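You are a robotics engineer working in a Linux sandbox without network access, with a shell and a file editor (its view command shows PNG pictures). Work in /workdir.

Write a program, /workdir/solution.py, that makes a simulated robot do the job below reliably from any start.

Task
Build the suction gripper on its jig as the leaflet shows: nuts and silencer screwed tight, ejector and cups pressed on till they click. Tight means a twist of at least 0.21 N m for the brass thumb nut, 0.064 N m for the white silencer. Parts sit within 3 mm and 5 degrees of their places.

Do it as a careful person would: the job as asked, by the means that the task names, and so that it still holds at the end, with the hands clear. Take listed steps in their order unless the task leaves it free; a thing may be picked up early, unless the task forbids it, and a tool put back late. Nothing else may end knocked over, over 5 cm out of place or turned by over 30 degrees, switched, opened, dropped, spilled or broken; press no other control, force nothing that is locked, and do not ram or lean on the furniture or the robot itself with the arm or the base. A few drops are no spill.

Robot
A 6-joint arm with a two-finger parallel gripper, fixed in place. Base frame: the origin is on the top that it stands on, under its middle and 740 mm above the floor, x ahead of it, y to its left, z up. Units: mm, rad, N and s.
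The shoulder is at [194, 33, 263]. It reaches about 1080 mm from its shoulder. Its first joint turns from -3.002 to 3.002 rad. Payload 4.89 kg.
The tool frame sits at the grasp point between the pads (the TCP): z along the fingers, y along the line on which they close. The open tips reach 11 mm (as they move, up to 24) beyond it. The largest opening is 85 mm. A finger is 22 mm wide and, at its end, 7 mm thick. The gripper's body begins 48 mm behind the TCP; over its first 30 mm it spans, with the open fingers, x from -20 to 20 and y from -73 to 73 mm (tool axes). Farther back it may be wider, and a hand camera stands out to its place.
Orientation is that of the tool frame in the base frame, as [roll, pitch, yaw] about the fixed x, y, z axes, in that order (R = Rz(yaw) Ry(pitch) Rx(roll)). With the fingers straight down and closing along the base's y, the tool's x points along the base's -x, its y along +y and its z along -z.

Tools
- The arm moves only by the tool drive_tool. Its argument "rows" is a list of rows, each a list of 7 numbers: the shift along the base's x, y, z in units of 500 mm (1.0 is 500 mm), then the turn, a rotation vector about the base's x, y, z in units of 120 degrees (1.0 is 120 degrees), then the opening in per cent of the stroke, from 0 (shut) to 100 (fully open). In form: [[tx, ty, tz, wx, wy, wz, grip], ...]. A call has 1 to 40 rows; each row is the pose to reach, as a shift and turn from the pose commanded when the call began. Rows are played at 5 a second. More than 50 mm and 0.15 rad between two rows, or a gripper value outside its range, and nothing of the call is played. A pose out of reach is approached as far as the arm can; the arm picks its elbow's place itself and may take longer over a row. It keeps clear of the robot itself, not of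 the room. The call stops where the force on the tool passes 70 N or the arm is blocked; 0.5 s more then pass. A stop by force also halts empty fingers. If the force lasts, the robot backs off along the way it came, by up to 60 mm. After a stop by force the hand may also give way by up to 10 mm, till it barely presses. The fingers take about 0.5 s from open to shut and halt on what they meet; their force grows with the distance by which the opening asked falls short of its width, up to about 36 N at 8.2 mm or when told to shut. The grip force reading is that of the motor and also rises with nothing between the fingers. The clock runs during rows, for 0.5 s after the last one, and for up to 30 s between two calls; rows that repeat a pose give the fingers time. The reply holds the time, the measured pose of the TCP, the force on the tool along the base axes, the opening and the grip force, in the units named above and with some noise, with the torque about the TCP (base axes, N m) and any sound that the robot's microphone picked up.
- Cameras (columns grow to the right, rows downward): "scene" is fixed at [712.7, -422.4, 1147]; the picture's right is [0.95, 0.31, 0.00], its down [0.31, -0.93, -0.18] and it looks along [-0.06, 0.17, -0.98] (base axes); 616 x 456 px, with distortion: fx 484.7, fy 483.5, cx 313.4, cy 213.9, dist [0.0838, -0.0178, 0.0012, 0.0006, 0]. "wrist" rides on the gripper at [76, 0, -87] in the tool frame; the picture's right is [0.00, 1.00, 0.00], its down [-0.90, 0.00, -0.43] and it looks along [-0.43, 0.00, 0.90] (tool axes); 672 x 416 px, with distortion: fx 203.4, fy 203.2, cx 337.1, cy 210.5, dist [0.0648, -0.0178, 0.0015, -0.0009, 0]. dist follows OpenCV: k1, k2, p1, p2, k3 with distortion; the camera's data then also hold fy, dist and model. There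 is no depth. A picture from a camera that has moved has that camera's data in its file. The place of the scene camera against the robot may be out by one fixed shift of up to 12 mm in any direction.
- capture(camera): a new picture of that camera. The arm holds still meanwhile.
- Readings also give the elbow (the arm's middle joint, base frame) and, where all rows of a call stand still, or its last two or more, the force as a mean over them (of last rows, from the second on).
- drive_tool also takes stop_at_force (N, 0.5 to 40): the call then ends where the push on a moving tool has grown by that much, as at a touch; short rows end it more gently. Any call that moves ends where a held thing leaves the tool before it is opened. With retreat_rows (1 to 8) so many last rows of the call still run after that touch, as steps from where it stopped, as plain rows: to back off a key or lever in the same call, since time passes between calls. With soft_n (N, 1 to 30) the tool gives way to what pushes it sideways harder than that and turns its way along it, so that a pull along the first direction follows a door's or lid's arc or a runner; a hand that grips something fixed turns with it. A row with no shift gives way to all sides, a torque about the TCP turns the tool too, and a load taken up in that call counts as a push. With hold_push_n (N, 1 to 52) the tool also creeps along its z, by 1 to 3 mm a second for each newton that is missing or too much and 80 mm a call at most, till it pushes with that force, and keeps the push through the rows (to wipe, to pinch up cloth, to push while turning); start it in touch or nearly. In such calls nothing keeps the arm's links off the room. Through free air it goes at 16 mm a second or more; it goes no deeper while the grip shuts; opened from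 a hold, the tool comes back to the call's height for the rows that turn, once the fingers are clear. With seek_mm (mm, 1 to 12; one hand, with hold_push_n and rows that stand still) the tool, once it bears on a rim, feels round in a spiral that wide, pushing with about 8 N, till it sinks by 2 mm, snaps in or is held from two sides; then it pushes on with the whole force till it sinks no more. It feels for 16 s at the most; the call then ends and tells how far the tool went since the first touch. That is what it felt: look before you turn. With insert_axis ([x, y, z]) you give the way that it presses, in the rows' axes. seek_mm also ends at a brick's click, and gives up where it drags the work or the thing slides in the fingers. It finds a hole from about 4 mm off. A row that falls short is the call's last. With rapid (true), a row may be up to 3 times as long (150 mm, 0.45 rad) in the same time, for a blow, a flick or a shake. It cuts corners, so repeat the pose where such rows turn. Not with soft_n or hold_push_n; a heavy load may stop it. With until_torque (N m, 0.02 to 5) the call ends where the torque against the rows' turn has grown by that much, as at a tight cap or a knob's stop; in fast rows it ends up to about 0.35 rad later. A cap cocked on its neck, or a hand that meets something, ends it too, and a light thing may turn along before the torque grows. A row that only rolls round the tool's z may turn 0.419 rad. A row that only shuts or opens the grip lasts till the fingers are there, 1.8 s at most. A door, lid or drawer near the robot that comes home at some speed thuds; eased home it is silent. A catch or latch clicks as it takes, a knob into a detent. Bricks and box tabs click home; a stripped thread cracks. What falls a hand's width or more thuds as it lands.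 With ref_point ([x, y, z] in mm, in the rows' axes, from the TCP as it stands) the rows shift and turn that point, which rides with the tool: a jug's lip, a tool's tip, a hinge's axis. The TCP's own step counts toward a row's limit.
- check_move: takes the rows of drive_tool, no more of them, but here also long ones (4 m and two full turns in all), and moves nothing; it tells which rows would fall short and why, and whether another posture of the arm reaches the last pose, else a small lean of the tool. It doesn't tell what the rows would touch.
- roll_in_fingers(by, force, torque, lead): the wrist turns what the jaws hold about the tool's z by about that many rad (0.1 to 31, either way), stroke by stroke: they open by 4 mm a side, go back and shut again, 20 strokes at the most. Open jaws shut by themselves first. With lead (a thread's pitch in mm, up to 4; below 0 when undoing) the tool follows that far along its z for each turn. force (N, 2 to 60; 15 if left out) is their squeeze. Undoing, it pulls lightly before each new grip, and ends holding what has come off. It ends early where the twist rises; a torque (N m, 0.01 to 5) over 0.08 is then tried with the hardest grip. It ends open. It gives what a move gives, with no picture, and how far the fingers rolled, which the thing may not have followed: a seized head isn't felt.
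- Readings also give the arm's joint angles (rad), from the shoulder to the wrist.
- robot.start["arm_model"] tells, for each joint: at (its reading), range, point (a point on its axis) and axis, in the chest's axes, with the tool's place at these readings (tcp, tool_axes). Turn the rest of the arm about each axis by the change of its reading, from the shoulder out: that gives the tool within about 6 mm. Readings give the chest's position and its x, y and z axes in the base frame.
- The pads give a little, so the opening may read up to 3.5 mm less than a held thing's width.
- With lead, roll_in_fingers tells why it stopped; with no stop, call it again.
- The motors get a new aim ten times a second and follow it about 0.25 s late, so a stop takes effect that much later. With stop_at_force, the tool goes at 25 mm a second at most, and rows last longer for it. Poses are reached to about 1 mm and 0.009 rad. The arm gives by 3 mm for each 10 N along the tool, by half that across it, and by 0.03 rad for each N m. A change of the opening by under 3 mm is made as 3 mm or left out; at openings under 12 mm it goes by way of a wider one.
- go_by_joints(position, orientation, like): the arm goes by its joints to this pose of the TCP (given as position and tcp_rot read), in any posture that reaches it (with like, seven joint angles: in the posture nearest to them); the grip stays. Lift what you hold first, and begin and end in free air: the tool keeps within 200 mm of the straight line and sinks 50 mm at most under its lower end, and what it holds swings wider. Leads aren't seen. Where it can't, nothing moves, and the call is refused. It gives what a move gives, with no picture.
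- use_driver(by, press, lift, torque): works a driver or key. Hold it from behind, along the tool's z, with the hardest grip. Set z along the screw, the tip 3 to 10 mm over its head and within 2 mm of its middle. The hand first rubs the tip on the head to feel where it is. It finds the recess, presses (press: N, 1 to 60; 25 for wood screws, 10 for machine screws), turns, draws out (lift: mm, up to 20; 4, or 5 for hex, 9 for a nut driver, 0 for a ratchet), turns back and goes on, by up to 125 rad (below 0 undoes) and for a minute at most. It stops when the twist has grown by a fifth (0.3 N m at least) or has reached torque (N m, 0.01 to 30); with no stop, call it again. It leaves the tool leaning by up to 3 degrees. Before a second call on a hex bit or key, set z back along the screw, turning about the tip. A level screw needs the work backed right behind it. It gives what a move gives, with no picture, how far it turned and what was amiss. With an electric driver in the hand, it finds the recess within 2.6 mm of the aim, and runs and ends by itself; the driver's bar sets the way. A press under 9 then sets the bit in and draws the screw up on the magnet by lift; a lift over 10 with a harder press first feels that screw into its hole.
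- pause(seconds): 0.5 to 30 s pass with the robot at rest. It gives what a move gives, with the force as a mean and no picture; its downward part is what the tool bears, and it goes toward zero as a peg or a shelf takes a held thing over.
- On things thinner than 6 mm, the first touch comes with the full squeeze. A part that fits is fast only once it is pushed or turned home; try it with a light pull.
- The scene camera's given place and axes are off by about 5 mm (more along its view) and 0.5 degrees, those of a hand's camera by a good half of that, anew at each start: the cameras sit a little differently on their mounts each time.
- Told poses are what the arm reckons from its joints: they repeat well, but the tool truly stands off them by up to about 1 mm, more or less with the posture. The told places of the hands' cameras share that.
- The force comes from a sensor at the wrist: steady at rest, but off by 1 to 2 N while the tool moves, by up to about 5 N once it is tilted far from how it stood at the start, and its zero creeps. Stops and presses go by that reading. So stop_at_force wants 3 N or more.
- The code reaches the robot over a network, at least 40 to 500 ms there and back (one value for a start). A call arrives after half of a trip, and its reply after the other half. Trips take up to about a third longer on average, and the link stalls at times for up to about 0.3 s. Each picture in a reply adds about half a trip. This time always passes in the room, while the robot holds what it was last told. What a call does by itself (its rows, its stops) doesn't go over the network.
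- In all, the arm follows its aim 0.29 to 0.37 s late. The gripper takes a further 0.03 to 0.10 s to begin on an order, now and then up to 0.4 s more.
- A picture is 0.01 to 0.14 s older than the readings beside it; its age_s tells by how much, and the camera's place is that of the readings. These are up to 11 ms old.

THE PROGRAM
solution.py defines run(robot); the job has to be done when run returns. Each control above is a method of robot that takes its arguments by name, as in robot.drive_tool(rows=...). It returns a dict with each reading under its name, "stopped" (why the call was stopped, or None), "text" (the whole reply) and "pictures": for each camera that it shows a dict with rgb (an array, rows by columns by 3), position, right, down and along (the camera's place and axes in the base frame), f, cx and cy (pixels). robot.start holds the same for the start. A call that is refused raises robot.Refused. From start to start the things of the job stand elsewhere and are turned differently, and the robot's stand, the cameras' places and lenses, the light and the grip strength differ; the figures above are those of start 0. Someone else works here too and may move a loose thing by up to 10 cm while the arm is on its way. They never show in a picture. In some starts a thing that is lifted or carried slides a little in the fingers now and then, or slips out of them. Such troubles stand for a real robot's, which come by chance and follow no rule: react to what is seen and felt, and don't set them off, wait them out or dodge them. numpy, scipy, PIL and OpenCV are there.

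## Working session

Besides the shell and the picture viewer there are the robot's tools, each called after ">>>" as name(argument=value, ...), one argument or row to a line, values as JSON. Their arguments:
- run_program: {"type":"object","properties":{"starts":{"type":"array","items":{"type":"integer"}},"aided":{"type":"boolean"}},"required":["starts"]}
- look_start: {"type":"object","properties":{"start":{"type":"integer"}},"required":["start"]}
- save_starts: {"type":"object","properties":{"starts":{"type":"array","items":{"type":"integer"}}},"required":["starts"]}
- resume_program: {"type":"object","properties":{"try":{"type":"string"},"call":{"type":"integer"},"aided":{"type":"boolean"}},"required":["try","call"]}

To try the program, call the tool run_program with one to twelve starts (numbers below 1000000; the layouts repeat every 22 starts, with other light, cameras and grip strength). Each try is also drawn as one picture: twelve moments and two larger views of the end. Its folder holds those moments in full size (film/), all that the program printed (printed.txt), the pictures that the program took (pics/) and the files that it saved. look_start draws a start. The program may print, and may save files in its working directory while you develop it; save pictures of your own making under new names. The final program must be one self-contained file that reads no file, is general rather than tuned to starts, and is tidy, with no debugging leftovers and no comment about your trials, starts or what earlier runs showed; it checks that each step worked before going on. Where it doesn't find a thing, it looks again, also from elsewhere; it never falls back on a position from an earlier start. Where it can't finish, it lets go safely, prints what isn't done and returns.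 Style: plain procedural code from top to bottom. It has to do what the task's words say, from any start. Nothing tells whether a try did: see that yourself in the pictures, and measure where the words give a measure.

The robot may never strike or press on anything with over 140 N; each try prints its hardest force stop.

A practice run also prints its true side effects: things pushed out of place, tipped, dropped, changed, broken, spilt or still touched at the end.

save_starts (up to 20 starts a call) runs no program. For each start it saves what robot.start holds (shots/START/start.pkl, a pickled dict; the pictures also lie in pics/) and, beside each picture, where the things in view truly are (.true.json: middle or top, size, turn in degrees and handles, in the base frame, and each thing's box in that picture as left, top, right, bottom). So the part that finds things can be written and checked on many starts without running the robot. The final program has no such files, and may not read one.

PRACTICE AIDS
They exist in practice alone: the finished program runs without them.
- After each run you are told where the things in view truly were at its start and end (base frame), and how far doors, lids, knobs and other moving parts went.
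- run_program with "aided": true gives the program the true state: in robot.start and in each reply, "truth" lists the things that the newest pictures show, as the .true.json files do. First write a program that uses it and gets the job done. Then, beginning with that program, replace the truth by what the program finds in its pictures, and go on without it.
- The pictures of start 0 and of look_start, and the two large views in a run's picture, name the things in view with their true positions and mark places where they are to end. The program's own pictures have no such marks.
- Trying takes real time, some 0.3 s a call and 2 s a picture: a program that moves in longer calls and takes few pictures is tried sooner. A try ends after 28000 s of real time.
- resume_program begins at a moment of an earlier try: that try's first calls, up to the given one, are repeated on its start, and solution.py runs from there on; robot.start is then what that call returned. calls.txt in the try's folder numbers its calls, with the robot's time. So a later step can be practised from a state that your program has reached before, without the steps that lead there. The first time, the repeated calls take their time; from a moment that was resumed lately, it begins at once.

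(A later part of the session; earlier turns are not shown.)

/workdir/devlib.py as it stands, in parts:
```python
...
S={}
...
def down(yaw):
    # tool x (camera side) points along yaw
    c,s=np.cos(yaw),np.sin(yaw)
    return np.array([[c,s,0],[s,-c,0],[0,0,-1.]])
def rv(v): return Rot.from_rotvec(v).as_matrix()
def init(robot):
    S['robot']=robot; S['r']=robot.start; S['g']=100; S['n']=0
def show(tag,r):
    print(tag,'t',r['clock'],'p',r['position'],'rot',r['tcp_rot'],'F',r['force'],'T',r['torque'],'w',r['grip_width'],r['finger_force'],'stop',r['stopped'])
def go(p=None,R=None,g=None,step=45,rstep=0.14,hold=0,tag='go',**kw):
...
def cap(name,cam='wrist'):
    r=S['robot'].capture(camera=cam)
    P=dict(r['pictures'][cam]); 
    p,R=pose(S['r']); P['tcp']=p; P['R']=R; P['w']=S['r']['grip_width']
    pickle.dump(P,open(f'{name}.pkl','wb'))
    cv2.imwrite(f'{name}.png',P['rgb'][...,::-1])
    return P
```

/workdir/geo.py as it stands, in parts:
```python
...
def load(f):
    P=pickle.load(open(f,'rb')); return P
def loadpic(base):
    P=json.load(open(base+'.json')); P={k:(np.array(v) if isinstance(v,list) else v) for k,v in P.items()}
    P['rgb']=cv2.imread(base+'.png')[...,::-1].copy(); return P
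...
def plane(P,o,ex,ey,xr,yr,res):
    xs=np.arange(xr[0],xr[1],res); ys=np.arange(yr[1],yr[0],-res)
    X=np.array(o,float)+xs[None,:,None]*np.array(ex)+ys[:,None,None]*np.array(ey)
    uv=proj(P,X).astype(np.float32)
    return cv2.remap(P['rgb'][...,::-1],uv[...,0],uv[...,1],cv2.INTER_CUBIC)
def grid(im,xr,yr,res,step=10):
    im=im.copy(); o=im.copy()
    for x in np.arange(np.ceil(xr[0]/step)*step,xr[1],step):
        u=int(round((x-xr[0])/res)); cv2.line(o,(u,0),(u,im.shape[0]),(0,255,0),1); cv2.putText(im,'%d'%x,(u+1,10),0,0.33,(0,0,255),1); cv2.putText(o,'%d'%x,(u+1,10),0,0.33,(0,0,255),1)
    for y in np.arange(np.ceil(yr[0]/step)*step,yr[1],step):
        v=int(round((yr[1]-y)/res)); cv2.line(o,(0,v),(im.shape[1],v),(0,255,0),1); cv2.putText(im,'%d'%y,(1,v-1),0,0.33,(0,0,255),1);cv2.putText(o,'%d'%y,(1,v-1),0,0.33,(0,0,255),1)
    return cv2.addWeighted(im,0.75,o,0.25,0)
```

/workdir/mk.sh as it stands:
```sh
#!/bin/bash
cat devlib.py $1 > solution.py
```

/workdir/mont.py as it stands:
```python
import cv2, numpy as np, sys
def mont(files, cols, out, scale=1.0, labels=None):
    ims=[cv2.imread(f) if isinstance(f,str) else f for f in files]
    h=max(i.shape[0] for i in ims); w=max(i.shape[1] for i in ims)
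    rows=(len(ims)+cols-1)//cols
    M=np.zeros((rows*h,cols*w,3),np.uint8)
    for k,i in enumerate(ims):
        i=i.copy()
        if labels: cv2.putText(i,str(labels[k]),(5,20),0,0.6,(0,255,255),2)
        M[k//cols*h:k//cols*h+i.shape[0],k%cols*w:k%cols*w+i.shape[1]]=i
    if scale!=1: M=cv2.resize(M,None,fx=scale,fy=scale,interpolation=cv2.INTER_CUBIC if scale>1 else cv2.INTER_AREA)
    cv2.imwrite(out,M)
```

View /workdir/v/a.png

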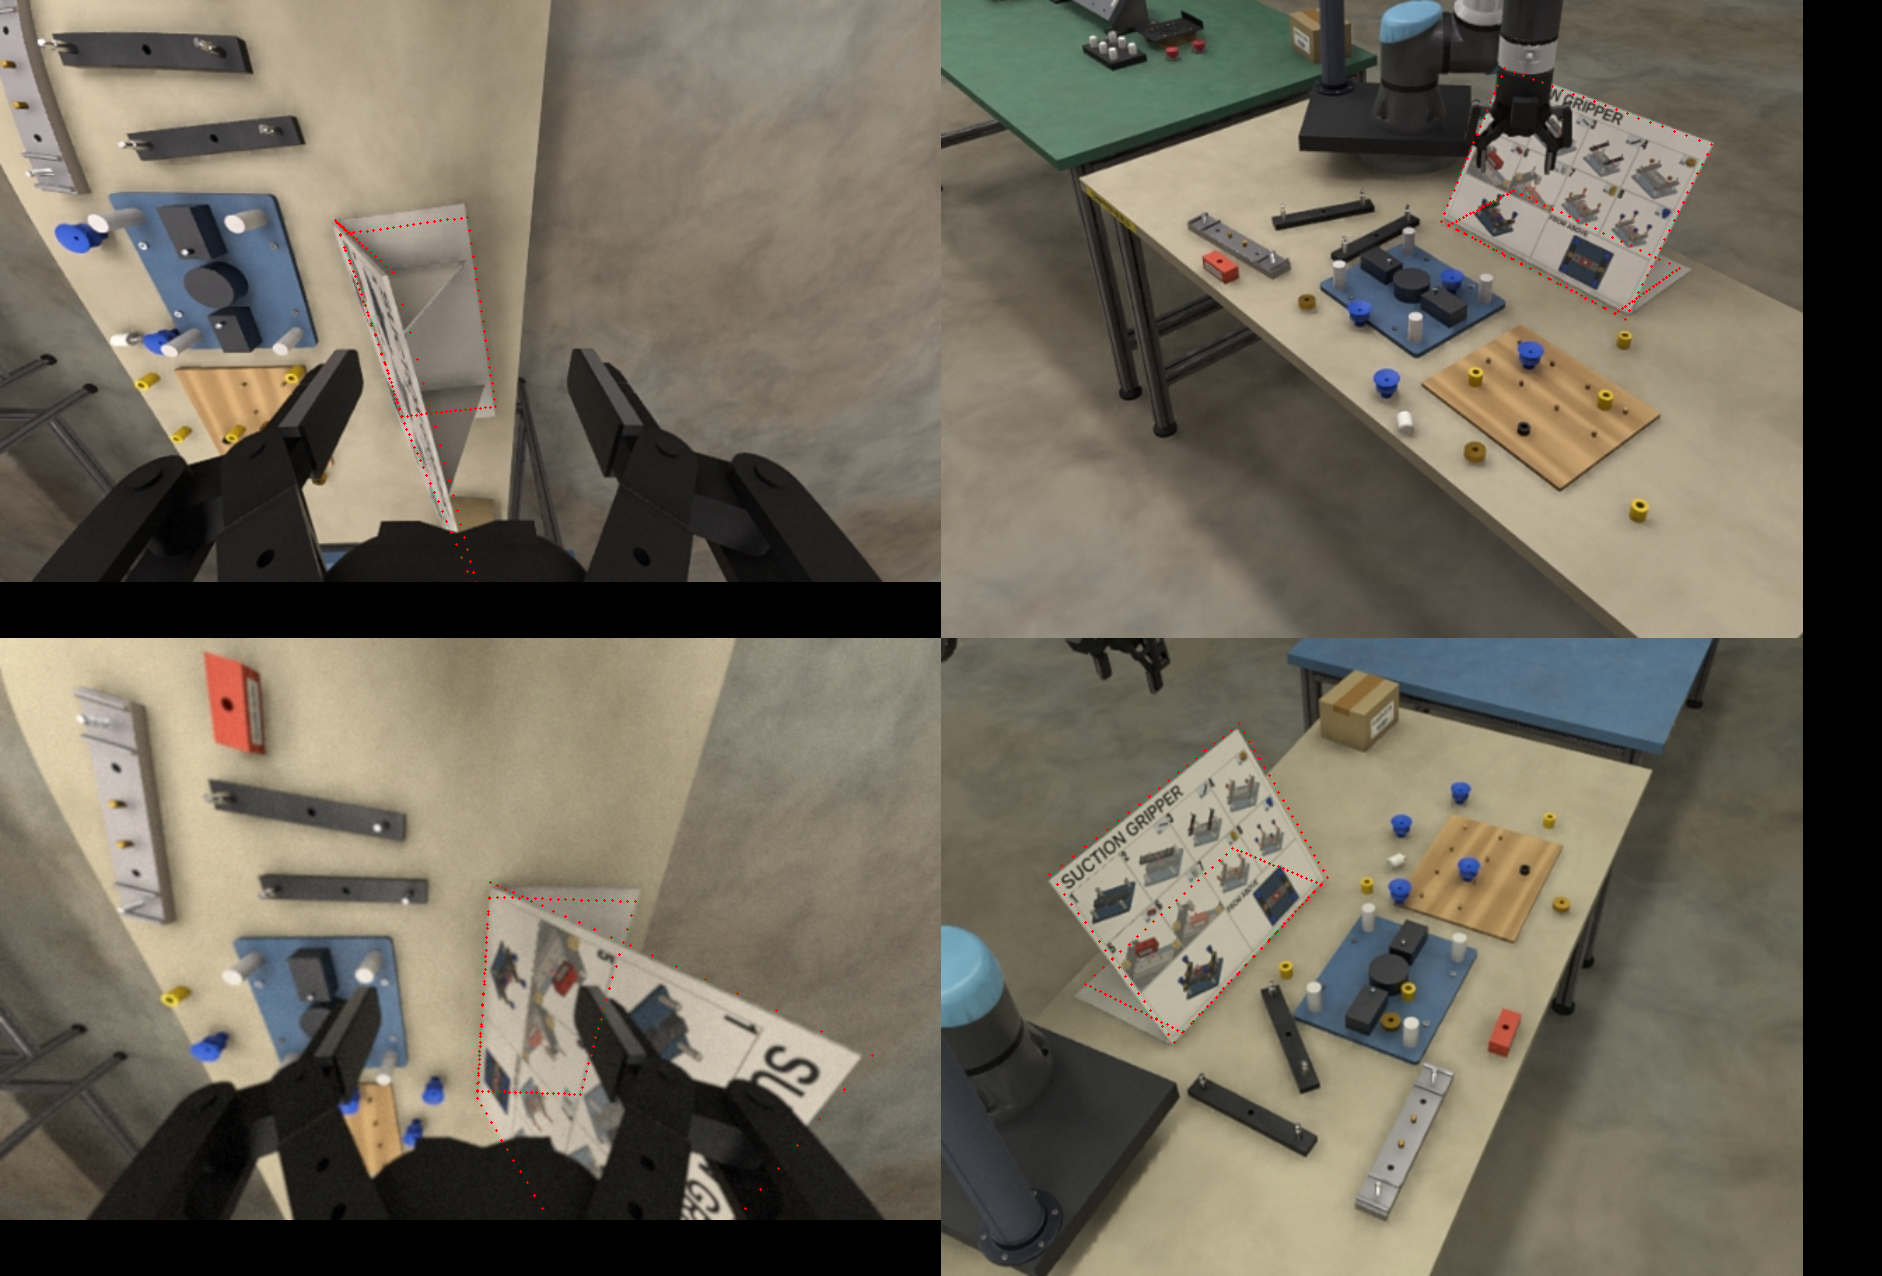

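```bash
cd /workdir; cat > kin.py <<'E'
import numpy as np, json
from scipy.spatial.transform import Rotation as Rot
UP=np.array([0,0,1.]); BASE=np.array([60,0,263.])
def ik(p,R):
    z=R[:,2]; W=p-242*z-BASE; r=np.hypot(*W[:2])
    if r<140: return None
    q1=np.arctan2(W[1],W[0])-np.arcsin(134/r)
    f=np.array([np.cos(q1),np.sin(q1),0]); l=np.array([-f[1],f[0],0])
    u=np.cross(z,l); u/=np.linalg.norm(u)
    V=W-100*u-134*l; d=np.linalg.norm(V)
    if d>816.8: return None
    q4=np.arccos((d*d-425**2-392**2)/(2*425*392))
    q2=np.arctan2(V@f,V[2])-np.arctan2(392*np.sin(q4),425+392*np.cos(q4))
    phi=np.arctan2(-u[2],u@f); q5=q2+q4-phi
    q6=np.arccos(z@l)
    q7=np.arctan2(R[:,1]@u,-R[:,0]@u)
    a=np.sin(q2)*f+np.cos(q2)*UP; E=BASE+425*a
    caps=[(BASE+138*l,BASE+138*l+400*a,50),(BASE+38*l,BASE+158*l,60),(E+27*l,E+147*l,55),(E+7*l,BASE+V+7*l,38),(BASE+V-13*l,BASE+V+127*l,40),
      (BASE+V+134*l-10*u,BASE+V+134*l+110*u,40),(BASE+W-20*z,p-60*z,42)]
    return np.array([q1,q2,0,q4,q5,q6,q7]),caps
def leafdist(caps,c,yaw):
    R=Rot.from_euler('z',yaw,degrees=True).as_matrix(); a=np.radians(28)
    A=R@np.array([[1,0,0],[0,np.sin(a),np.cos(a)],[0,-np.cos(a),np.sin(a)]]).T
    o=np.array([c[0],c[1],0])+R@[0,-94,2]+A[:,1]*149
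    out=[]
    for a,b,r in caps:
        P=(np.linspace(a,b,30)-o)@A
        out.append(np.linalg.norm(np.maximum(np.abs(P)-[210,149,2],0),axis=1).min()-r)
    return np.array(out)
def tool(az,tilt):
    h=np.array([np.cos(az),np.sin(az),0]); z=np.sin(tilt)*h-np.cos(tilt)*UP; x=np.cos(tilt)*h+np.sin(tilt)*UP
    return np.stack([x,np.cross(z,x),z],1)
def truth(s):
    T={}
    for ss in (s,s+22):
        for c in ('scene','wrist'):
            try: d=json.load(open(f'shots/{ss}/pics/000_{c}.true.json'))
            except: continue
            for t in d['things']:
                if ss==s or t['name']=='leaflet': T[(t['name'],tuple(t['centre']))]=t
    return list(T.values())
if __name__=='__main__':
    for p,e in (([287.6, -361.1, 270.4],[-3.14, 0.001, -3.14]),([599.6, -100.3, 380.1],[3.138, 0.002, 3.14])):
        print(ik(np.array(p),Rot.from_euler('xyz',e).as_matrix())[0].round(3))
    for p,e in (([823.4,-371.7,66.9],[-3.127, 0.557, -1.565]),([824.3, -375.5, 73.0],[-3.119, 0.56, -1.56]),([820.0, -347.9, 55.3],[-3.135, 0.0, -1.573]),([732.3, -347.9, 59.3],[3.138, 0.009, -1.274]),([852.6, -140.1, 65.7],[3.138, 0.794, -1.573]),([851.8, -111.7, 58.9],[-3.14, 0.009, -1.571])):
        q,c=ik(np.array(p),Rot.from_euler('xyz',e).as_matrix()); print(q.round(2),leafdist(c,[458,5],7).round(),leafdist(c,[493,-27],14).round())
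    for s in range(22):
        T=truth(s); Lf=[t for t in T if t['name']=='leaflet']
        print('==',s,[(l['centre'][:2],l['yaw']) for l in Lf])
        for t in T:
            if t['name']=='leaflet': continue
            c=np.array(t['centre']); az0=np.arctan2(c[1],c[0]-60); best=[]
            for tl in range(0,60,5):
                b=(-999,0)
                for da in range(-90,91,10):
                    R=tool(az0+np.radians(da),np.radians(tl)); k=ik(c+[0,0,3]-12*R[:,2],R)
                    if k is None: continue
                    low=min(min(a[2],b_[2])-r for a,b_,r in k[1])
                    d=min(leafdist(k[1],Lf[0]['centre'],Lf[0]['yaw']).min() if Lf else 99, low+5)
                    b=max(b,(round(d),da))
                best.append(b)
            if best[0][0]<12: print(t['name'].split()[-1],c[:2],'r',round(np.hypot(c[0]-60,c[1])),' '.join(f'{5*i}:{b[0]}/{b[1]}' for i,b in enumerate(best) if b[0]>-999))
E
python3 kin.py
```

```text
[-1.328 -0.111  0.     2.139  2.03   1.57  -1.33 ]
[-0.432  0.106  0.     1.627  1.734  1.567 -0.431]
[-0.73  1.38  0.    0.28  1.28  1.16 -2.38] [-29.  59. 174. 272. 444. 435. 344.] [-15. 123. 137. 223. 430. 422. 326.]
[-0.73  1.39  0.    0.24  1.24  1.15 -2.39] [-31.  59. 173. 271. 450. 442. 350.] [-18. 123. 136. 222. 436. 428. 332.]
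[-0.59  1.06  0.    0.96  2.03  1.57 -2.16] [ 17.  78. 188. 275. 309. 299. 294.] [ 54. 138. 167. 236. 296. 286. 275.]
[-0.66  0.89  0.    1.31  2.19  1.57 -2.52] [ 31.  69. 239. 310. 299. 288. 270.] [ 74. 132. 222. 270. 279. 268. 256.]
[-0.53  1.17  0.    0.8   1.48  0.91 -2.27] [ 10.  85. 150. 247. 291. 284. 192.] [ 44. 144. 129. 207. 277. 270. 160.]
[-0.31  0.97  0.    1.13  2.11  1.56 -1.88] [ 58. 107. 181. 214. 145. 134. 160.] [108. 157. 181. 188. 127. 117. 126.]
== 0 [([623.0, 176.0], 0.0)]
sleeve [1065.  -18.] r 1005 20:45/10 25:42/30 30:39/40 35:36/50 40:32/50 45:28/50 50:23/50 55:18/50/workdir/kin.py:12: RuntimeWarning: invalid value encountered in arccos
  q4=np.arccos((d*d-425**2-392**2)/(2*425*392))
Traceback (most recent call last):
  File "/workdir/kin.py", line 60, in <module>
    b=max(b,(round(d),da))
             ~~~~~^^^
ValueError: cannot convert float NaN to integer
```

```bash
cd /workdir; sed -i 's/if d>816.8: return None/if d>816.8 or d<120: return None/' kin.py; python3 kin.py | tail -n +9
```

```text
== 0 [([623.0, 176.0], 0.0)]
sleeve [1065.  -18.] r 1005 20:45/10 25:42/30 30:39/40 35:36/50 40:32/50 45:28/50 50:23/50 55:18/50
ejector [ 197. -116.] r 180 40:34/90 45:30/90 50:25/90 55:20/90
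== 1 [([472.0, -41.0], -5.0)]
spine [ 258. -500.] r 538 0:-10/90 5:-9/-60 10:-7/-80 15:-4/-90 20:-1/-80 25:3/-90 30:7/-80 35:11/-80 40:16/-90 45:20/-80 50:24/-80 55:25/-90
rail [ 198. -290.] r 321 0:-9/90 5:-5/80 10:2/60 15:11/60 20:22/50 25:33/50 30:45/50 35:48/60 40:44/70 45:40/80 50:35/90 55:30/90
sleeve [ 993. -466.] r 1043 35:-48/20 40:-43/20 45:-39/30 50:-38/30 55:-38/30
nut [ 784. -554.] r 912 0:-17/90 5:-8/10 10:-2/20 15:2/10 20:4/20 25:6/10 30:6/30 35:6/40 40:6/30 45:5/60 50:5/60 55:5/60
cup [ 989. -287.] r 972 15:-14/0 20:-2/-10 25:4/-10 30:7/-20 35:9/-20 40:9/-20 45:8/-30 50:5/-30 55:-1/-20
== 2 [([639.0, 298.0], -3.0)]
sleeve [1017.  -71.] r 960 10:56/30 15:55/50 20:53/60 25:50/60 30:47/70 35:44/70 40:40/70 45:36/70 50:31/70 55:26/70
cup [1086. -194.] r 1044 35:42/10 40:38/20 45:34/30 50:29/30 55:24/30
nut [ 977. -200.] r 939 5:46/50 10:45/70 15:44/70 20:42/70 25:39/80 30:36/80 35:33/80 40:29/80 45:25/70 50:20/70 55:15/70
== 3 [([485.0, 8.0], 1.0)]
spine [ 236. -405.] r 442 0:3/90 5:6/90 10:10/90 15:15/80 20:21/70 25:27/70 30:34/60 35:41/50 40:41/70 45:37/90 50:32/90 55:27/90
rail [ 304. -247.] r 347 0:8/90 5:14/-90 10:21/-90 15:29/-90 20:37/-90 25:46/-90 30:51/-90 35:48/-90 40:40/-90 45:40/50 50:35/60 55:30/70
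sleeve [ 892. -468.] r 955 10:-12/30 15:-4/20 20:0/30 25:3/30 30:6/30 35:7/40 40:7/50 45:8/50 50:9/50 55:9/60
rail [ 246. -212.] r 282 0:1/90 5:4/-90 10:8/-90 15:16/-90 20:25/-90 25:35/-90 30:40/70 35:48/70 40:44/80 45:40/80 50:35/90 55:30/90
cup [ 820. -469.] r 893 0:1/90 5:8/30 10:13/20 15:16/20 20:18/20 25:19/30 30:20/30 35:19/50 40:19/50 45:19/60 50:19/60 55:19/60
cup [1019. -287.] r 1001 20:-41/0 25:-25/0 30:-19/0 35:-16/0 40:-16/0 45:-17/0 50:-21/20 55:-23/40
== 4 [([458.0, 5.0], 7.0)]
spine [ 278. -471.] r 519 0:-32/90 5:-30/-60 10:-26/-90 15:-22/-80 20:-16/-90 25:-11/-90 30:-5/-90 35:0/-90 40:5/-80 45:10/-80 50:11/-90 55:11/-90
rail [ 275. -295.] r 365 0:-27/90 5:-20/-80 10:-12/-90 15:-3/-90 20:6/-90 25:15/-90 30:24/-90 35:31/-90 40:34/-90 45:37/-90 50:35/-90 55:30/50
sleeve [ 884. -527.] r 978 15:-38/0 20:-28/0 25:-23/10 30:-21/10 35:-20/0 40:-20/0 45:-22/0 50:-24/0 55:-26/50
sleeve [ 800. -450.] r 866 0:-4/90 5:1/0 10:5/0 15:8/-10 20:11/-30 25:12/-30 30:12/-30 35:12/-40 40:10/-40 45:8/-40 50:5/-40 55:1/-40
nut [ 820. -397.] r 857 0:2/90 5:8/-10 10:12/-10 15:15/-20 20:17/-20 25:18/-20 30:19/-40 35:19/-40 40:18/-50 45:16/-50 50:13/-50 55:9/-50
cup [ 953. -320.] r 949 10:-13/0 15:-2/0 20:5/-20 25:8/-10 30:11/-20 35:11/-20 40:11/-20 45:9/-20 50:6/-30 55:0/-20
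ejector [ 210. -330.] r 362 0:-30/90 5:-25/70 10:-18/70 15:-10/70 20:0/60 25:10/50 30:21/50 35:32/40 40:34/60 45:30/70 50:25/80 55:20/90
== 5 [([535.0, 255.0], -7.0)]
rail [273. -26.] r 215 30:51/90 35:48/90 40:44/90 45:40/90 50:35/90 55:30/90
cup [1045.  -79.] r 988 15:53/0 20:51/40 25:48/50 30:45/50 35:42/50 40:38/60 45:34/60 50:29/60 55:24/60
ejector [173. -51.] r 124 50:25/90 55:20/90
== 6 [([333.0, 333.0], 42.0)]
sleeve [896. 441.] r 945 5:-4/10 10:6/30 15:13/30 20:17/40 25:21/30 30:23/40 35:24/50 40:25/50 45:26/50 50:23/70 55:18/70
rail [239. -61.] r 189 40:44/90 45:40/90 50:35/90 55:30/90
== 7 [([578.0, 152.0], 5.0)]
cup [1008. -255.] r 982 15:61/20 20:59/40 25:56/50 30:53/60 35:50/60 40:46/60 45:42/60 50:37/60 55:32/60
ejector [204. -85.] r 167 45:30/90 50:25/90 55:20/90
silencer [1079.    4.] r 1019 25:27/10 30:39/30 35:36/40 40:32/40 45:28/40 50:23/50 55:18/50
== 8 [([487.0, 58.0], -2.0)]
nut [ 940. -178.] r 898 0:7/90 5:16/30 10:22/30 15:27/20 20:30/20 25:32/20 30:32/40 35:33/40 40:29/60 45:25/80 50:20/80 55:15/80
cup [ 926. -360.] r 938 5:21/20 10:27/40 15:31/40 20:34/50 25:37/40 30:39/40 35:40/50 40:41/50 45:42/50 50:37/70 55:32/70
silencer [1007. -224.] r 973 15:2/20 20:8/30 25:13/40 30:17/30 35:19/40 40:21/40 45:22/50 50:22/50 55:18/60
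== 9 [([537.0, -47.0], -8.0)]
sleeve [1039. -354.] r 1041 35:-30/20 40:-22/20 45:-18/30 50:-16/30 55:-16/30
sleeve [ 899. -549.] r 1003 20:13/10 25:23/30 30:30/30 35:33/40 40:32/50 45:28/50 50:23/50 55:18/50
cup [ 920. -400.] r 948 10:6/20 15:19/10 20:27/20 25:32/20 30:35/20 35:36/30 40:36/40 45:36/40 50:35/50 55:32/60
== 10 [([604.0, 268.0], 0.0)]
sleeve [1085. -124.] r 1032 30:38/10 35:35/30 40:31/30 45:27/40 50:22/40 55:17/40
ejector [235. -69.] r 188 40:34/90 45:30/90 50:25/90 55:20/90
== 11 [([621.0, -93.0], 0.0)]
sleeve [ 882. -475.] r 949 10:23/20 15:42/10 20:53/20 25:50/50 30:47/60 35:44/70 40:40/70 45:36/70 50:31/70 55:26/70
== 12 [([463.0, -44.0], -7.0)]
spine [ 208. -485.] r 507 0:-15/90 5:-13/90 10:-9/80 15:-5/80 20:0/70 25:5/70 30:11/60 35:16/60 40:22/60 45:27/60 50:32/60 55:27/80
rail [ 271. -317.] r 381 0:-13/90 5:-9/-80 10:-3/-90 15:4/-90 20:12/-90 25:20/-90 30:28/-90 35:35/-90 40:41/-90 45:40/-90 50:35/40 55:30/60
sleeve [ 877. -344.] r 886 0:-2/90 5:7/10 10:13/0 15:18/-10 20:21/-20 25:23/-30 30:23/-20 35:23/-30 40:22/-40 45:19/-40 50:16/-50 55:12/-50
rail [ 201. -241.] r 279 0:-15/90 5:-9/70 10:1/60 15:10/70 20:21/70 25:32/70 30:41/70 35:48/70 40:44/80 45:40/90 50:35/90 55:30/90
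cup [ 858. -415.] r 899 0:-13/90 5:-3/10 10:4/0 15:9/-10 20:12/-10 25:13/0 30:14/-10 35:14/-30 40:12/-20 45:9/-20 50:6/-30 55:1/-30
nut [ 390. -465.] r 570 0:1/90 5:6/-70 10:12/-90 15:17/-90 20:22/-80 25:27/-80 30:28/-80 35:29/-90 40:29/-80 45:25/-70 50:20/-60 55:15/-60
ejector [  38. -238.] r 239 20:47/90 25:44/90 30:41/90 35:38/90 40:34/90 45:30/90 50:25/90 55:20/90
== 13 [([666.0, 221.0], -2.0)]
nut [1077. -216.] r 1040 35:41/20 40:37/30 45:33/30 50:28/30 55:23/40
ejector [ 277. -115.] r 246 20:47/90 25:44/90 30:41/90 35:38/90 40:34/90 45:30/90 50:25/90 55:20/90
silencer [1101. -132.] r 1049 40:33/20 45:29/30 50:24/30 55:19/30
== 14 [([573.0, -52.0], 4.0)]
sleeve [ 892. -405.] r 925 0:-30/90 5:9/10 10:27/10 15:39/0 20:46/10 25:50/10 30:47/30 35:44/40 40:40/50 45:36/60 50:31/60 55:26/70
cup [ 852. -484.] r 928 5:15/10 10:31/10 15:41/20 20:48/20 25:52/20 30:53/30 35:50/50 40:46/60 45:42/70 50:37/70 55:32/80
nut [ 828. -555.] r 948 5:4/10 10:22/20 15:33/20 20:40/30 25:39/50 30:36/70 35:33/70 40:29/70 45:25/70 50:20/70 55:15/70
== 15 [([185.0, 714.0], 43.0)]
rail [125. 241.] r 250 15:59/90 20:57/90 25:54/90 30:51/90 35:48/90 40:44/90 45:40/90 50:35/90 55:30/90
cup [834. 632.] r 999 20:51/20 25:48/40 30:45/40 35:42/50 40:38/50 45:34/50 50:29/60 55:24/60
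ejector [ 40. 177.] r 178 40:34/90 45:30/90 50:25/90 55:20/90
== 16 [([456.0, -21.0], 4.0)]
spine [ 204. -496.] r 516 0:-34/90 5:-33/90 10:-29/70 15:-25/70 20:-20/70 25:-15/70 30:-9/60 35:-4/60 40:2/60 45:8/50 50:13/50 55:18/50
rail [ 253. -301.] r 358 0:-27/90 5:-20/-80 10:-11/-90 15:-2/-90 20:8/-90 25:17/-90 30:26/-90 35:32/-90 40:35/-90 45:38/-90 50:35/-90 55:30/50
sleeve [ 306. -342.] r 421 0:-13/90 5:-5/-80 10:3/-90 15:11/-90 20:19/-90 25:27/-90 30:30/-90 35:33/-90 40:31/-80 45:27/-80 50:22/-80 55:17/-80
rail [ 179. -237.] r 265 0:-30/90 5:-20/70 10:-10/80 15:1/80 20:11/80 25:21/80 30:39/70 35:48/70 40:44/70 45:40/80 50:35/90 55:30/90
sleeve [ 944. -266.] r 923 0:-29/90 5:2/10 10:15/-10 15:22/-10 20:27/-20 25:30/-20 30:32/-30 35:33/-30 40:32/-30 45:28/-30 50:23/-20 55:18/-20
cup [1002. -377.] r 1015 25:-38/0 30:-25/0 35:-20/0 40:-18/0 45:-19/-10 50:-23/0 55:-28/0
ejector [  96. -280.] r 282 0:7/90 5:20/70 10:34/60 15:45/70 20:47/90 25:44/90 30:41/90 35:38/90 40:34/90 45:30/90 50:25/90 55:20/90
== 17 [([656.0, 136.0], 8.0)]
rail [ 276. -138.] r 256 5:61/90 10:60/90 15:59/90 20:57/90 25:54/90 30:51/90 35:48/90 40:44/90 45:40/90 50:35/90 55:30/90
nut [1023. -124.] r 971 15:44/40 20:42/50 25:39/60 30:36/60 35:33/60 40:29/60 45:25/60 50:20/60 55:15/60
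ejector [181. -65.] r 137 50:25/90 55:20/90
== 18 [([478.0, 194.0], -6.0)]
sleeve [ 961. -268.] r 940 5:49/50 10:48/70 15:47/70 20:45/70 25:42/70 30:39/70 35:36/70 40:32/70 45:28/70 50:23/70 55:18/70
silencer [ 979. -190.] r 938 5:57/50 10:56/70 15:55/70 20:53/70 25:50/80 30:47/80 35:44/80 40:40/80 45:36/70 50:31/70 55:26/70
== 19 []
cup [969. 540.] r 1057 40:38/10 45:34/20 50:29/20 55:24/20
cup [938. 358.] r 948 5:63/0 10:62/50 15:61/60 20:59/70 25:56/70 30:53/70 35:50/70 40:46/70 45:42/70 50:37/70 55:32/70
== 20 [([352.0, 299.0], 47.0)]
rail [368. -44.] r 311 0:-8/90 5:-6/-70 10:-2/60 15:5/60 20:15/50 25:24/60 30:34/60 35:44/60 40:44/70 45:40/80 50:35/80 55:30/90
sleeve [985. 336.] r 984 15:-36/10 20:-24/10 25:-18/20 30:-14/10 35:-13/30 40:-12/30 45:-13/40 50:-13/50 55:-12/50
nut [ 577. -146.] r 537 0:-6/90 5:-5/-50 10:-2/-80 15:1/-80 20:5/-80 25:9/-80 30:14/-90 35:18/-80 40:23/-80 45:25/-70 50:20/-50 55:15/70
cup [616. -53.] r 559 0:8/90 5:13/-80 10:18/-90 15:23/-80 20:29/-90 25:34/-90 30:37/-80 35:38/-90 40:38/-90 45:34/-70 50:29/-60 55:24/-60
nut [899. 130.] r 849 0:9/90 5:13/30 10:15/30 15:17/20 20:18/20 25:18/30 30:18/20 35:17/50 40:17/50 45:16/60 50:16/60 55:15/70
ejector [ 490. -310.] r 530 0:10/90 5:14/90 10:20/80 15:25/80 20:31/70 25:37/60 30:41/80 35:38/90 40:34/90 45:30/90 50:25/90 55:20/90
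== 21 [([692.0, 315.0], -7.0)]
sleeve [1076.  147.] r 1027 30:39/20 35:36/30 40:32/40 45:28/40 50:23/40 55:18/40
cup [1014. -106.] r 960 10:62/30 15:61/50 20:59/60 25:56/60 30:53/70 35:50/70 40:46/70 45:42/70 50:37/70 55:32/70
ejector [186. 106.] r 165 45:30/90 50:25/90 55:20/90
```

```bash
cd /workdir; cat > e3.py <<'E'
def raw(d,w=(0,0,0),g=None,n=1,hold=0,tag='raw',**kw):
    if g is not None: S['g']=g
    rows=[[float(x) for x in list(np.array(d)*k/n/500)+list(np.array(w)*k/n/np.radians(120))+[S['g']]] for k in range(1,n+1)]
    r=S['robot'].drive_tool(rows=rows+[rows[-1]]*hold,**kw); S['r']=r; show(tag,r); return r
def leaf():
    r=S['robot'].capture(camera='scene'); print('   leaf',[(t['centre'],t['yaw']) for t in r['truth'] if t['name']=='leaflet'])
def run(robot):
    init(robot); Y=np.pi
    go([700,-150,380]); go([720,-180,100],down(Y))
    for i in range(4): go([720,-180,100],down(Y),tag='corr')
    for i in range(3): raw([0,0,0],tag='zero')
    for i in range(6): raw([0.3,0,0],tag='+.3x')
    for i in range(4): raw([-0.3,0,0],hold=2,tag='-.3x')
    for i in range(4): raw([0,0,0],[0.003,0,0],tag='+.003rx')
    for i in range(3): raw([0,0,-5],tag='-5z')
    show('pause',robot.pause(seconds=1))
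    for g in (100,70,50,35,24,0):
        go([720,-180,45],down(Y),g=g,hold=3); cap(f'fing{g}')
        r=raw([0,0,-40],n=8,stop_at_force=4,tag=f'touch{g}')
        show('pause',robot.pause(seconds=0.5))
    go([720,-180,150],down(Y),g=100); cap('sc0','scene')
    go([700,-250,120],down(Y+1.57)); cap('sc1','scene')
    go([700,-250,120],down(Y+1.57)@rv([0,1.0,0])); cap('sc2','scene')
    go([700,-250,120],down(Y+1.57)); leaf()
    for x in (560,500,450,400,350,300,250,200):
        go([x,-470,80],down(Y+1.0)); print(S['r']['joint angles']); leaf()
E
./mk.sh e3.py
```

```text
(no output)
```

>>> run_program(
  starts=[4],
  aided=true,
)

```text
start 4: the program ran to its end; ended at 78 s after 75 calls; force stops 0; side effects: none; picture: runs/005_start4/film.png
truly, at the start (base frame, mm): gripper spine middle [278.0, -471.0, 20.0], turned 7.0 degrees; black cup rail middle [364.0, -248.0, 23.0], turned 154.0 degrees; yellow buffer sleeve middle [517.0, -221.0, 21.0], turned 92.0 degrees; yellow buffer sleeve middle [674.0, -273.0, 21.0], turned 142.0 degrees; black cup rail middle [275.0, -295.0, 23.0], turned 0.0 degrees; yellow buffer sleeve middle [884.0, -527.0, 11.0], turned -148.0 degrees; yellow buffer sleeve middle [800.0, -450.0, 19.0], turned 14.0 degrees; brass thumb nut middle [820.0, -397.0, 16.0], turned 11.0 degrees; blue suction cup middle [603.0, -386.0, 27.0], turned -88.0 degrees; blue suction cup middle [852.0, -160.0, 17.0], turned -10.0 degrees; brass thumb nut middle [525.0, -366.0, 18.0], turned -39.0 degrees; blue suction cup middle [953.0, -320.0, 25.0], turned 162.0 degrees; blue suction cup middle [941.0, -139.0, 17.0], turned 170.0 degrees; red vacuum ejector middle [210.0, -330.0, 13.0], turned 120.0 degrees; white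 silencer middle [747.0, -394.0, 19.0], turned 17.0 degrees; leaflet middle [458.0, 5.0, 133.0], turned 7.0 degrees
truly, at the end (base frame, mm): gripper spine middle [278.0, -471.0, 20.0], turned 7.0 degrees; black cup rail middle [364.0, -249.0, 23.0], turned 154.0 degrees; yellow buffer sleeve middle [517.0, -221.0, 21.0], turned 92.0 degrees; yellow buffer sleeve middle [674.0, -273.0, 21.0], turned 142.0 degrees; black cup rail middle [275.0, -295.0, 23.0], turned 0.0 degrees; yellow buffer sleeve middle [884.0, -527.0, 11.0], turned -148.0 degrees; yellow buffer sleeve middle [800.0, -450.0, 19.0], turned 14.0 degrees; brass thumb nut middle [820.0, -397.0, 16.0], turned 11.0 degrees; blue suction cup middle [603.0, -386.0, 27.0], turned -88.0 degrees; blue suction cup middle [852.0, -160.0, 17.0], turned -10.0 degrees; brass thumb nut middle [525.0, -366.0, 18.0], turned -39.0 degrees; blue suction cup middle [953.0, -320.0, 25.0], turned 162.0 degrees; blue suction cup middle [941.0, -139.0, 17.0], turned 170.0 degrees; red vacuum ejector middle [210.0, -330.0, 13.0], turned 120.0 degrees; white silencer middle [747.0, -394.0, 19.0], turned 17.0 degrees
.002, -3.135] F [0.0, 0.6, -1.1] T [-0.1, 0.0, 0.02] w 0.0 19.8 stop None
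touch0 t 55.1 p [720.0, -180.3, 24.0] rot [3.142, -0.002, -3.135] F [-0.4, 0.5, 1.4] T [-0.1, -0.07, 0.0] w 0.0 20.0 stop stopped in row 6: the force on the tool changed by as much as was asked; the commanded pose now lies on the row's line, as far along as the tool got
pause t 56.2 p [720.0, -180.3, 24.0] rot [3.142, -0.002, -3.135] F [-0.1, 0.7, 0.5] T [-0.12, -0.03, 0.01] w 0.0 19.9 stop None
go t 57.5 p [720.0, -179.9, 149.9] rot [-3.14, 0.005, -3.142] F [0.4, 0.2, -1.3] T [-0.04, 0.05, 0.0] w 85.2 0.0 stop None
go t 60.7 p [700.2, -249.5, 119.9] rot [-3.14, -0.003, -1.574] F [0.6, 0.7, 0.4] T [-0.11, 0.07, 0.03] w 85.2 0.1 stop None
go t 63.1 p [700.3, -249.8, 120.2] rot [-3.136, -0.995, -1.576] F [-0.4, 2.4, -0.4] T [-0.2, -0.07, 0.08] w 85.2 0.0 stop None
go t 65.5 p [699.4, -250.7, 119.9] rot [3.138, -0.003, -1.571] F [0.5, 0.3, 0.2] T [-0.05, 0.06, 0.02] w 85.2 0.0 stop None
   leaf []
go t 68.4 p [560.9, -468.8, 80.3] rot [-3.141, -0.002, -2.142] F [-0.4, 0.7, -0.2] T [-0.11, -0.06, -0.01] w 85.2 0.1 stop None
[-0.948, 0.719, 0.0, 1.58, 2.3, 1.573, -1.95]
   leaf []
go t 70.4 p [499.4, -470.5, 80.0] rot [-3.141, -0.002, -2.142] F [0.6, 0.7, -0.1] T [-0.08, 0.07, 0.0] w 85.2 0.1 stop None
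[-1.03, 0.646, 0.0, 1.723, 2.37, 1.573, -2.03]
   leaf []
go t 71.6 p [450.2, -470.6, 79.9] rot [3.14, 0.005, -2.141] F [0.7, 0.9, -0.3] T [-0.12, 0.11, 0.02] w 85.2 0.1 stop None
[-1.101, 0.592, 0.0, 1.824, 2.412, 1.567, -2.101]
   leaf [([466.0, -12.0, 133.0], 12.0)]
go t 72.8 p [399.4, -469.7, 79.6] rot [-3.137, 0.0, -2.14] F [0.4, 0.3, 0.0] T [-0.04, 0.07, 0.0] w 85.2 0.1 stop None
[-1.18, 0.539, 0.0, 1.929, 2.471, 1.567, -2.182]
   leaf [([466.0, -18.0, 133.0], 13.0)]
go t 74.0 p [349.9, -469.9, 79.9] rot [3.139, -0.007, -2.141] F [-0.1, -0.4, -0.8] T [0.08, -0.01, 0.01] w 85.2 0.1 stop None
[-1.26, 0.496, 0.0, 2.007, 2.506, 1.578, -2.26]
   leaf []
go t 75.2 p [301.0, -470.6, 80.1] rot [3.14, 0.005, -2.14] F [0.3, 0.6, 0.1] T [-0.08, 0.02, 0.02] w 85.2 0.1 stop None
[-1.356, 0.459, 0.0, 2.073, 2.525, 1.569, -2.356]
   leaf []
go t 76.4 p [249.9, -470.0, 79.7] rot [-3.138, 0.0, -2.14] F [-0.1, 0.9, -0.1] T [-0.11, -0.04, 0.0] w 85.2 0.0 stop None
[-1.456, 0.424, 0.0, 2.143, 2.567, 1.567, -2.457]
   leaf []
go t 77.6 p [199.6, -469.6, 80.6] rot [3.138, 0.0, -2.14] F [0.5, 0.6, -0.4] T [-0.07, 0.06, -0.01] w 85.2 0.1 stop None
[-1.559, 0.396, 0.0, 2.187, 2.581, 1.573, -2.559]
   leaf []
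```

```bash
cd /workdir; d=$(ls -d runs/* | tail -1); echo $d; cut -c1-190 $d/printed.txt
```

```text
runs/005_start4
go t 1.7 p [699.6, -150.3, 380.2] rot [3.14, -0.002, 3.14] F [-0.3, 0.9, -0.1] T [-0.14, -0.07, 0.02] w 85.2 0.1 stop None
go t 3.8 p [720.5, -179.5, 99.5] rot [-3.141, -0.002, 3.14] F [-0.3, 0.5, 0.2] T [-0.08, -0.04, 0.04] w 85.2 0.0 stop None
corr t 4.7 p [719.7, -180.1, 100.7] rot [-3.141, 0.002, 3.14] F [0.1, 1.0, -0.2] T [-0.17, 0.01, 0.05] w 85.2 0.0 stop None
corr t 5.6 p [719.8, -180.5, 99.2] rot [-3.141, 0.0, 3.14] F [-0.2, 1.5, -0.5] T [-0.24, -0.03, 0.02] w 85.2 0.0 stop None
corr t 6.5 p [720.4, -179.1, 100.4] rot [3.142, 0.0, -3.134] F [-0.5, 0.4, -0.5] T [-0.07, -0.07, 0.04] w 85.2 0.0 stop None
corr t 7.3 p [720.0, -180.6, 100.5] rot [-3.142, 0.0, 3.14] F [-0.1, 0.3, 0.0] T [-0.04, -0.03, 0.01] w 85.2 0.1 stop None
zero t 8.2 p [720.0, -180.6, 100.4] rot [-3.142, 0.0, 3.14] F [0.0, -0.1, -0.2] T [0.01, -0.03, 0.01] w 85.2 0.1 stop None
zero t 9.1 p [720.0, -180.6, 100.4] rot [-3.142, 0.0, 3.14] F [0.0, -0.1, -0.4] T [0.01, -0.03, 0.0] w 85.2 0.1 stop None
zero t 10.0 p [720.0, -180.6, 100.4] rot [-3.142, 0.0, 3.14] F [-0.2, -0.2, -0.5] T [0.02, -0.04, 0.0] w 85.2 0.0 stop None
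+.3x t 10.9 p [720.0, -180.6, 100.4] rot [-3.142, 0.0, 3.14] F [-0.1, 0.0, -0.2] T [0.0, -0.03, 0.0] w 85.2 0.1 stop None
+.3x t 11.8 p [720.0, -180.6, 100.4] rot [-3.142, 0.0, 3.14] F [0.2, -0.1, -0.5] T [0.02, 0.01, 0.0] w 85.2 0.1 stop None
+.3x t 12.7 p [721.0, -180.2, 100.4] rot [-3.142, 0.0, 3.14] F [-0.2, 0.5, -0.6] T [-0.08, -0.03, 0.01] w 85.2 0.0 stop None
+.3x t 13.6 p [721.1, -180.2, 100.4] rot [-3.142, 0.0, 3.14] F [-0.3, 0.4, -0.1] T [-0.07, -0.03, 0.01] w 85.2 0.0 stop None
+.3x t 14.5 p [721.0, -180.2, 100.4] rot [-3.142, 0.0, 3.14] F [-0.3, 0.4, -0.2] T [-0.07, -0.04, 0.01] w 85.2 0.0 stop None
+.3x t 15.4 p [721.9, -179.8, 100.3] rot [-3.142, 0.0, 3.14] F [-0.3, 0.6, -0.3] T [-0.09, -0.05, 0.02] w 85.2 0.1 stop None
-.3x t 16.7 p [721.9, -179.8, 100.4] rot [-3.142, 0.0, 3.14] F [-0.5, 0.5, -0.4] T [-0.07, -0.07, 0.02] w 85.2 0.1 stop None
-.3x t 17.9 p [720.9, -180.2, 100.4] rot [-3.142, 0.0, 3.14] F [0.0, 0.5, -0.5] T [-0.07, -0.01, 0.01] w 85.2 0.1 stop None
-.3x t 19.2 p [720.9, -180.2, 100.4] rot [-3.142, 0.0, 3.14] F [-0.1, 0.2, -0.6] T [-0.02, -0.03, 0.01] w 85.2 0.1 stop None
-.3x t 20.5 p [720.9, -180.2, 100.3] rot [-3.142, 0.0, 3.14] F [-0.3, 0.2, -0.4] T [-0.02, -0.05, 0.01] w 85.2 0.0 stop None
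+.003rx t 21.4 p [720.9, -180.2, 100.4] rot [-3.142, 0.0, 3.14] F [0.1, 0.3, -0.6] T [-0.04, 0.0, 0.01] w 85.2 0.1 stop None
+.003rx t 22.3 p [720.9, -180.2, 100.4] rot [-3.142, 0.0, 3.14] F [-0.3, 0.2, -0.6] T [-0.03, -0.06, 0.01] w 85.2 0.0 stop None
+.003rx t 23.2 p [721.0, -180.2, 100.3] rot [3.133, -0.002, 3.14] F [-0.2, -0.3, -0.7] T [0.05, -0.02, 0.01] w 85.2 0.1 stop None
+.003rx t 24.1 p [721.0, -180.3, 100.3] rot [3.133, -0.002, 3.14] F [-0.2, -0.3, -0.6] T [0.05, -0.04, 0.01] w 85.2 0.1 stop None
-5z t 25.0 p [720.7, -180.1, 95.3] rot [3.131, 0.003, 3.14] F [-0.8, 0.3, -0.1] T [-0.05, -0.14, 0.01] w 85.2 0.1 stop None
-5z t 25.9 p [720.8, -180.3, 90.4] rot [3.131, 0.005, 3.14] F [-0.2, 0.5, -0.3] T [-0.08, -0.05, 0.03] w 85.2 0.1 stop None
-5z t 26.8 p [720.8, -180.1, 85.2] rot [3.129, 0.005, 3.14] F [0.1, 0.5, 0.8] T [-0.08, 0.04, 0.01] w 85.2 0.2 stop None
pause t 28.3 p [720.8, -180.2, 85.3] rot [3.129, 0.005, 3.14] F [0.1, 0.5, 1.0] T [-0.07, 0.03, 0.01] w 85.2 0.0 stop None
go t 29.8 p [719.6, -180.3, 45.2] rot [-3.141, 0.0, 3.139] F [0.2, 0.0, 0.1] T [-0.02, 0.02, 0.01] w 85.2 0.0 stop None
touch100 t 32.3 p [719.8, -180.2, 11.0] rot [-3.141, 0.0, 3.139] F [-0.3, 0.2, 0.8] T [-0.02, -0.04, 0.03] w 85.2 0.2 stop stopped in row 8: the force on the tool changed by as much as was a
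pause t 33.4 p [719.7, -180.2, 11.1] rot [-3.141, 0.0, 3.139] F [0.1, 0.1, 0.5] T [-0.02, -0.03, 0.03] w 85.2 0.6 stop None
go t 34.9 p [719.0, -179.9, 45.1] rot [-3.141, 0.0, 3.139] F [0.0, 0.5, -1.1] T [-0.06, -0.01, -0.03] w 59.2 0.0 stop None
touch70 t 37.0 p [719.7, -179.8, 19.2] rot [-3.141, 0.0, 3.139] F [0.1, 0.1, 1.3] T [0.0, -0.02, 0.01] w 59.6 0.0 stop stopped in row 7: the force on the tool changed by as much as was asked
pause t 38.1 p [719.7, -179.8, 19.2] rot [-3.141, 0.0, 3.139] F [0.2, 0.6, 0.8] T [-0.05, 0.0, 0.02] w 59.2 0.3 stop None
go t 39.6 p [720.2, -180.7, 45.3] rot [-3.142, 0.0, -3.135] F [-0.3, 0.5, -0.3] T [-0.08, -0.05, -0.01] w 42.4 0.1 stop None
touch50 t 41.6 p [720.3, -180.5, 22.2] rot [-3.142, 0.0, -3.135] F [0.1, 0.4, 1.3] T [-0.06, 0.03, 0.04] w 42.0 0.2 stop stopped in row 7: the force on the tool changed by as much as was ask
pause t 42.7 p [720.3, -180.5, 22.2] rot [-3.142, 0.0, -3.135] F [-0.2, 0.4, 0.8] T [-0.07, -0.03, 0.03] w 42.0 0.1 stop None
go t 44.1 p [719.9, -179.4, 44.7] rot [3.141, -0.002, 3.138] F [-0.7, 0.3, -1.2] T [-0.03, -0.11, 0.03] w 30.4 0.1 stop None
touch35 t 46.1 p [719.6, -179.4, 23.6] rot [3.141, -0.002, 3.138] F [-0.3, 0.7, 1.3] T [-0.13, -0.04, -0.01] w 30.4 0.1 stop stopped in row 6: the force on the tool changed by as much as was
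pause t 47.2 p [719.6, -179.4, 23.6] rot [3.141, -0.002, 3.138] F [-0.2, 0.4, 0.2] T [-0.08, -0.03, 0.0] w 30.4 0.1 stop None
go t 48.7 p [720.0, -180.4, 45.3] rot [3.141, -0.002, 3.138] F [-0.3, 0.4, -0.7] T [-0.06, -0.06, -0.02] w 20.4 0.0 stop None
touch24 t 50.6 p [720.1, -180.5, 24.3] rot [3.141, -0.002, 3.138] F [-0.1, 0.9, 1.9] T [-0.13, 0.01, 0.01] w 20.4 0.0 stop stopped in row 6: the force on the tool changed by as much as was a
pause t 51.7 p [720.1, -180.5, 24.3] rot [3.141, -0.002, 3.138] F [0.2, 0.5, 0.7] T [-0.08, 0.05, 0.0] w 20.4 0.1 stop None
go t 53.2 p [719.6, -180.5, 44.9] rot [3.142, -0.002, -3.135] F [0.0, 0.6, -1.1] T [-0.1, 0.0, 0.02] w 0.0 19.8 stop None
touch0 t 55.1 p [720.0, -180.3, 24.0] rot [3.142, -0.002, -3.135] F [-0.4, 0.5, 1.4] T [-0.1, -0.07, 0.0] w 0.0 20.0 stop stopped in row 6: the force on the tool changed by as much as was as
pause t 56.2 p [720.0, -180.3, 24.0] rot [3.142, -0.002, -3.135] F [-0.1, 0.7, 0.5] T [-0.12, -0.03, 0.01] w 0.0 19.9 stop None
go t 57.5 p [720.0, -179.9, 149.9] rot [-3.14, 0.005, -3.142] F [0.4, 0.2, -1.3] T [-0.04, 0.05, 0.0] w 85.2 0.0 stop None
go t 60.7 p [700.2, -249.5, 119.9] rot [-3.14, -0.003, -1.574] F [0.6, 0.7, 0.4] T [-0.11, 0.07, 0.03] w 85.2 0.1 stop None
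go t 63.1 p [700.3, -249.8, 120.2] rot [-3.136, -0.995, -1.576] F [-0.4, 2.4, -0.4] T [-0.2, -0.07, 0.08] w 85.2 0.0 stop None
go t 65.5 p [699.4, -250.7, 119.9] rot [3.138, -0.003, -1.571] F [0.5, 0.3, 0.2] T [-0.05, 0.06, 0.02] w 85.2 0.0 stop None
   leaf []
go t 68.4 p [560.9, -468.8, 80.3] rot [-3.141, -0.002, -2.142] F [-0.4, 0.7, -0.2] T [-0.11, -0.06, -0.01] w 85.2 0.1 stop None
[-0.948, 0.719, 0.0, 1.58, 2.3, 1.573, -1.95]
   leaf []
go t 70.4 p [499.4, -470.5, 80.0] rot [-3.141, -0.002, -2.142] F [0.6, 0.7, -0.1] T [-0.08, 0.07, 0.0] w 85.2 0.1 stop None
[-1.03, 0.646, 0.0, 1.723, 2.37, 1.573, -2.03]
   leaf []
go t 71.6 p [450.2, -470.6, 79.9] rot [3.14, 0.005, -2.141] F [0.7, 0.9, -0.3] T [-0.12, 0.11, 0.02] w 85.2 0.1 stop None
[-1.101, 0.592, 0.0, 1.824, 2.412, 1.567, -2.101]
   leaf [([466.0, -12.0, 133.0], 12.0)]
go t 72.8 p [399.4, -469.7, 79.6] rot [-3.137, 0.0, -2.14] F [0.4, 0.3, 0.0] T [-0.04, 0.07, 0.0] w 85.2 0.1 stop None
[-1.18, 0.539, 0.0, 1.929, 2.471, 1.567, -2.182]
   leaf [([466.0, -18.0, 133.0], 13.0)]
go t 74.0 p [349.9, -469.9, 79.9] rot [3.139, -0.007, -2.141] F [-0.1, -0.4, -0.8] T [0.08, -0.01, 0.01] w 85.2 0.1 stop None
[-1.26, 0.496, 0.0, 2.007, 2.506, 1.578, -2.26]
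   leaf []
go t 75.2 p [301.0, -470.6, 80.1] rot [3.14, 0.005, -2.14] F [0.3, 0.6, 0.1] T [-0.08, 0.02, 0.02] w 85.2 0.1 stop None
[-1.356, 0.459, 0.0, 2.073, 2.525, 1.569, -2.356]
   leaf []
go t 76.4 p [249.9, -470.0, 79.7] rot [-3.138, 0.0, -2.14] F [-0.1, 0.9, -0.1] T [-0.11, -0.04, 0.0] w 85.2 0.0 stop None
[-1.456, 0.424, 0.0, 2.143, 2.567, 1.567, -2.457]
   leaf []
go t 77.6 p [199.6, -469.6, 80.6] rot [3.138, 0.0, -2.14] F [0.5, 0.6, -0.4] T [-0.07, 0.06, -0.01] w 85.2 0.1 stop None
[-1.559, 0.396, 0.0, 2.187, 2.581, 1.573, -2.559]
   leaf []
```

```bash
cd /workdir; cat > m5.py <<'E'
from geo import *
from mont import mont
from kin import *
for p,L in (([450.2,-470.6,79.9],([466,-12],12)),([399.4,-469.7,79.6],([466,-18],13)),([560.9,-468.8,80.3],([458,5],7))):
    q,c=ik(np.array(p),Rot.from_euler('xyz',[3.14,0,-2.14]).as_matrix()); print(leafdist(c,*L).round())
ims=[]
for n,ax in (('sc1',0),('sc2',0)):
    P=load(f'runs/005_start4/{n}.pkl'); R=P['R']
    xr,yr=(-110,140),(-30,280)
    if n=='sc2': ims.append(grid(plane(P,P['tcp'],R[:,1],-R[:,2],xr,yr,.45),xr,yr,.45,20))
    else: ims.append(grid(plane(P,P['tcp']-100*R[:,2],R[:,1],R[:,0],xr,(-120,150),.45),xr,(-120,150),.45,20))
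P=loadpic('shots/20/pics/000_scene'); st=pickle.load(open('shots/20/start.pkl','rb')); tcp=np.array(st['position'])
xr,yr=(-130,130),(-30,280)
ims.append(grid(plane(P,tcp,[0,1,0],[0,0,1],xr,yr,.45),xr,yr,.45,20))
P=loadpic('shots/8/pics/000_scene'); st=pickle.load(open('shots/8/start.pkl','rb')); tcp=np.array(st['position'])
for s in (13,18,10):
    P=loadpic(f'shots/{s}/pics/000_scene'); xr,yr=(-300,300),(-300,300)
    ims.append(grid(plane(P,[0,0,100],[1,0,0],[0,1,0],xr,yr,1),xr,yr,1,50))
mont(ims,3,'v/a.png')
mont([cv2.imread(f'runs/005_start4/fing{g}.png')[150:] for g in (100,70,50,35,24,0)],3,'v/b.png')
E
python3 m5.py
```

```text
[ 33.  35. 321. 333. 335. 325. 333.]
[ 33.  31. 328. 324. 315. 305. 315.]
[ 19.  26. 307. 358. 377. 367. 369.]
```

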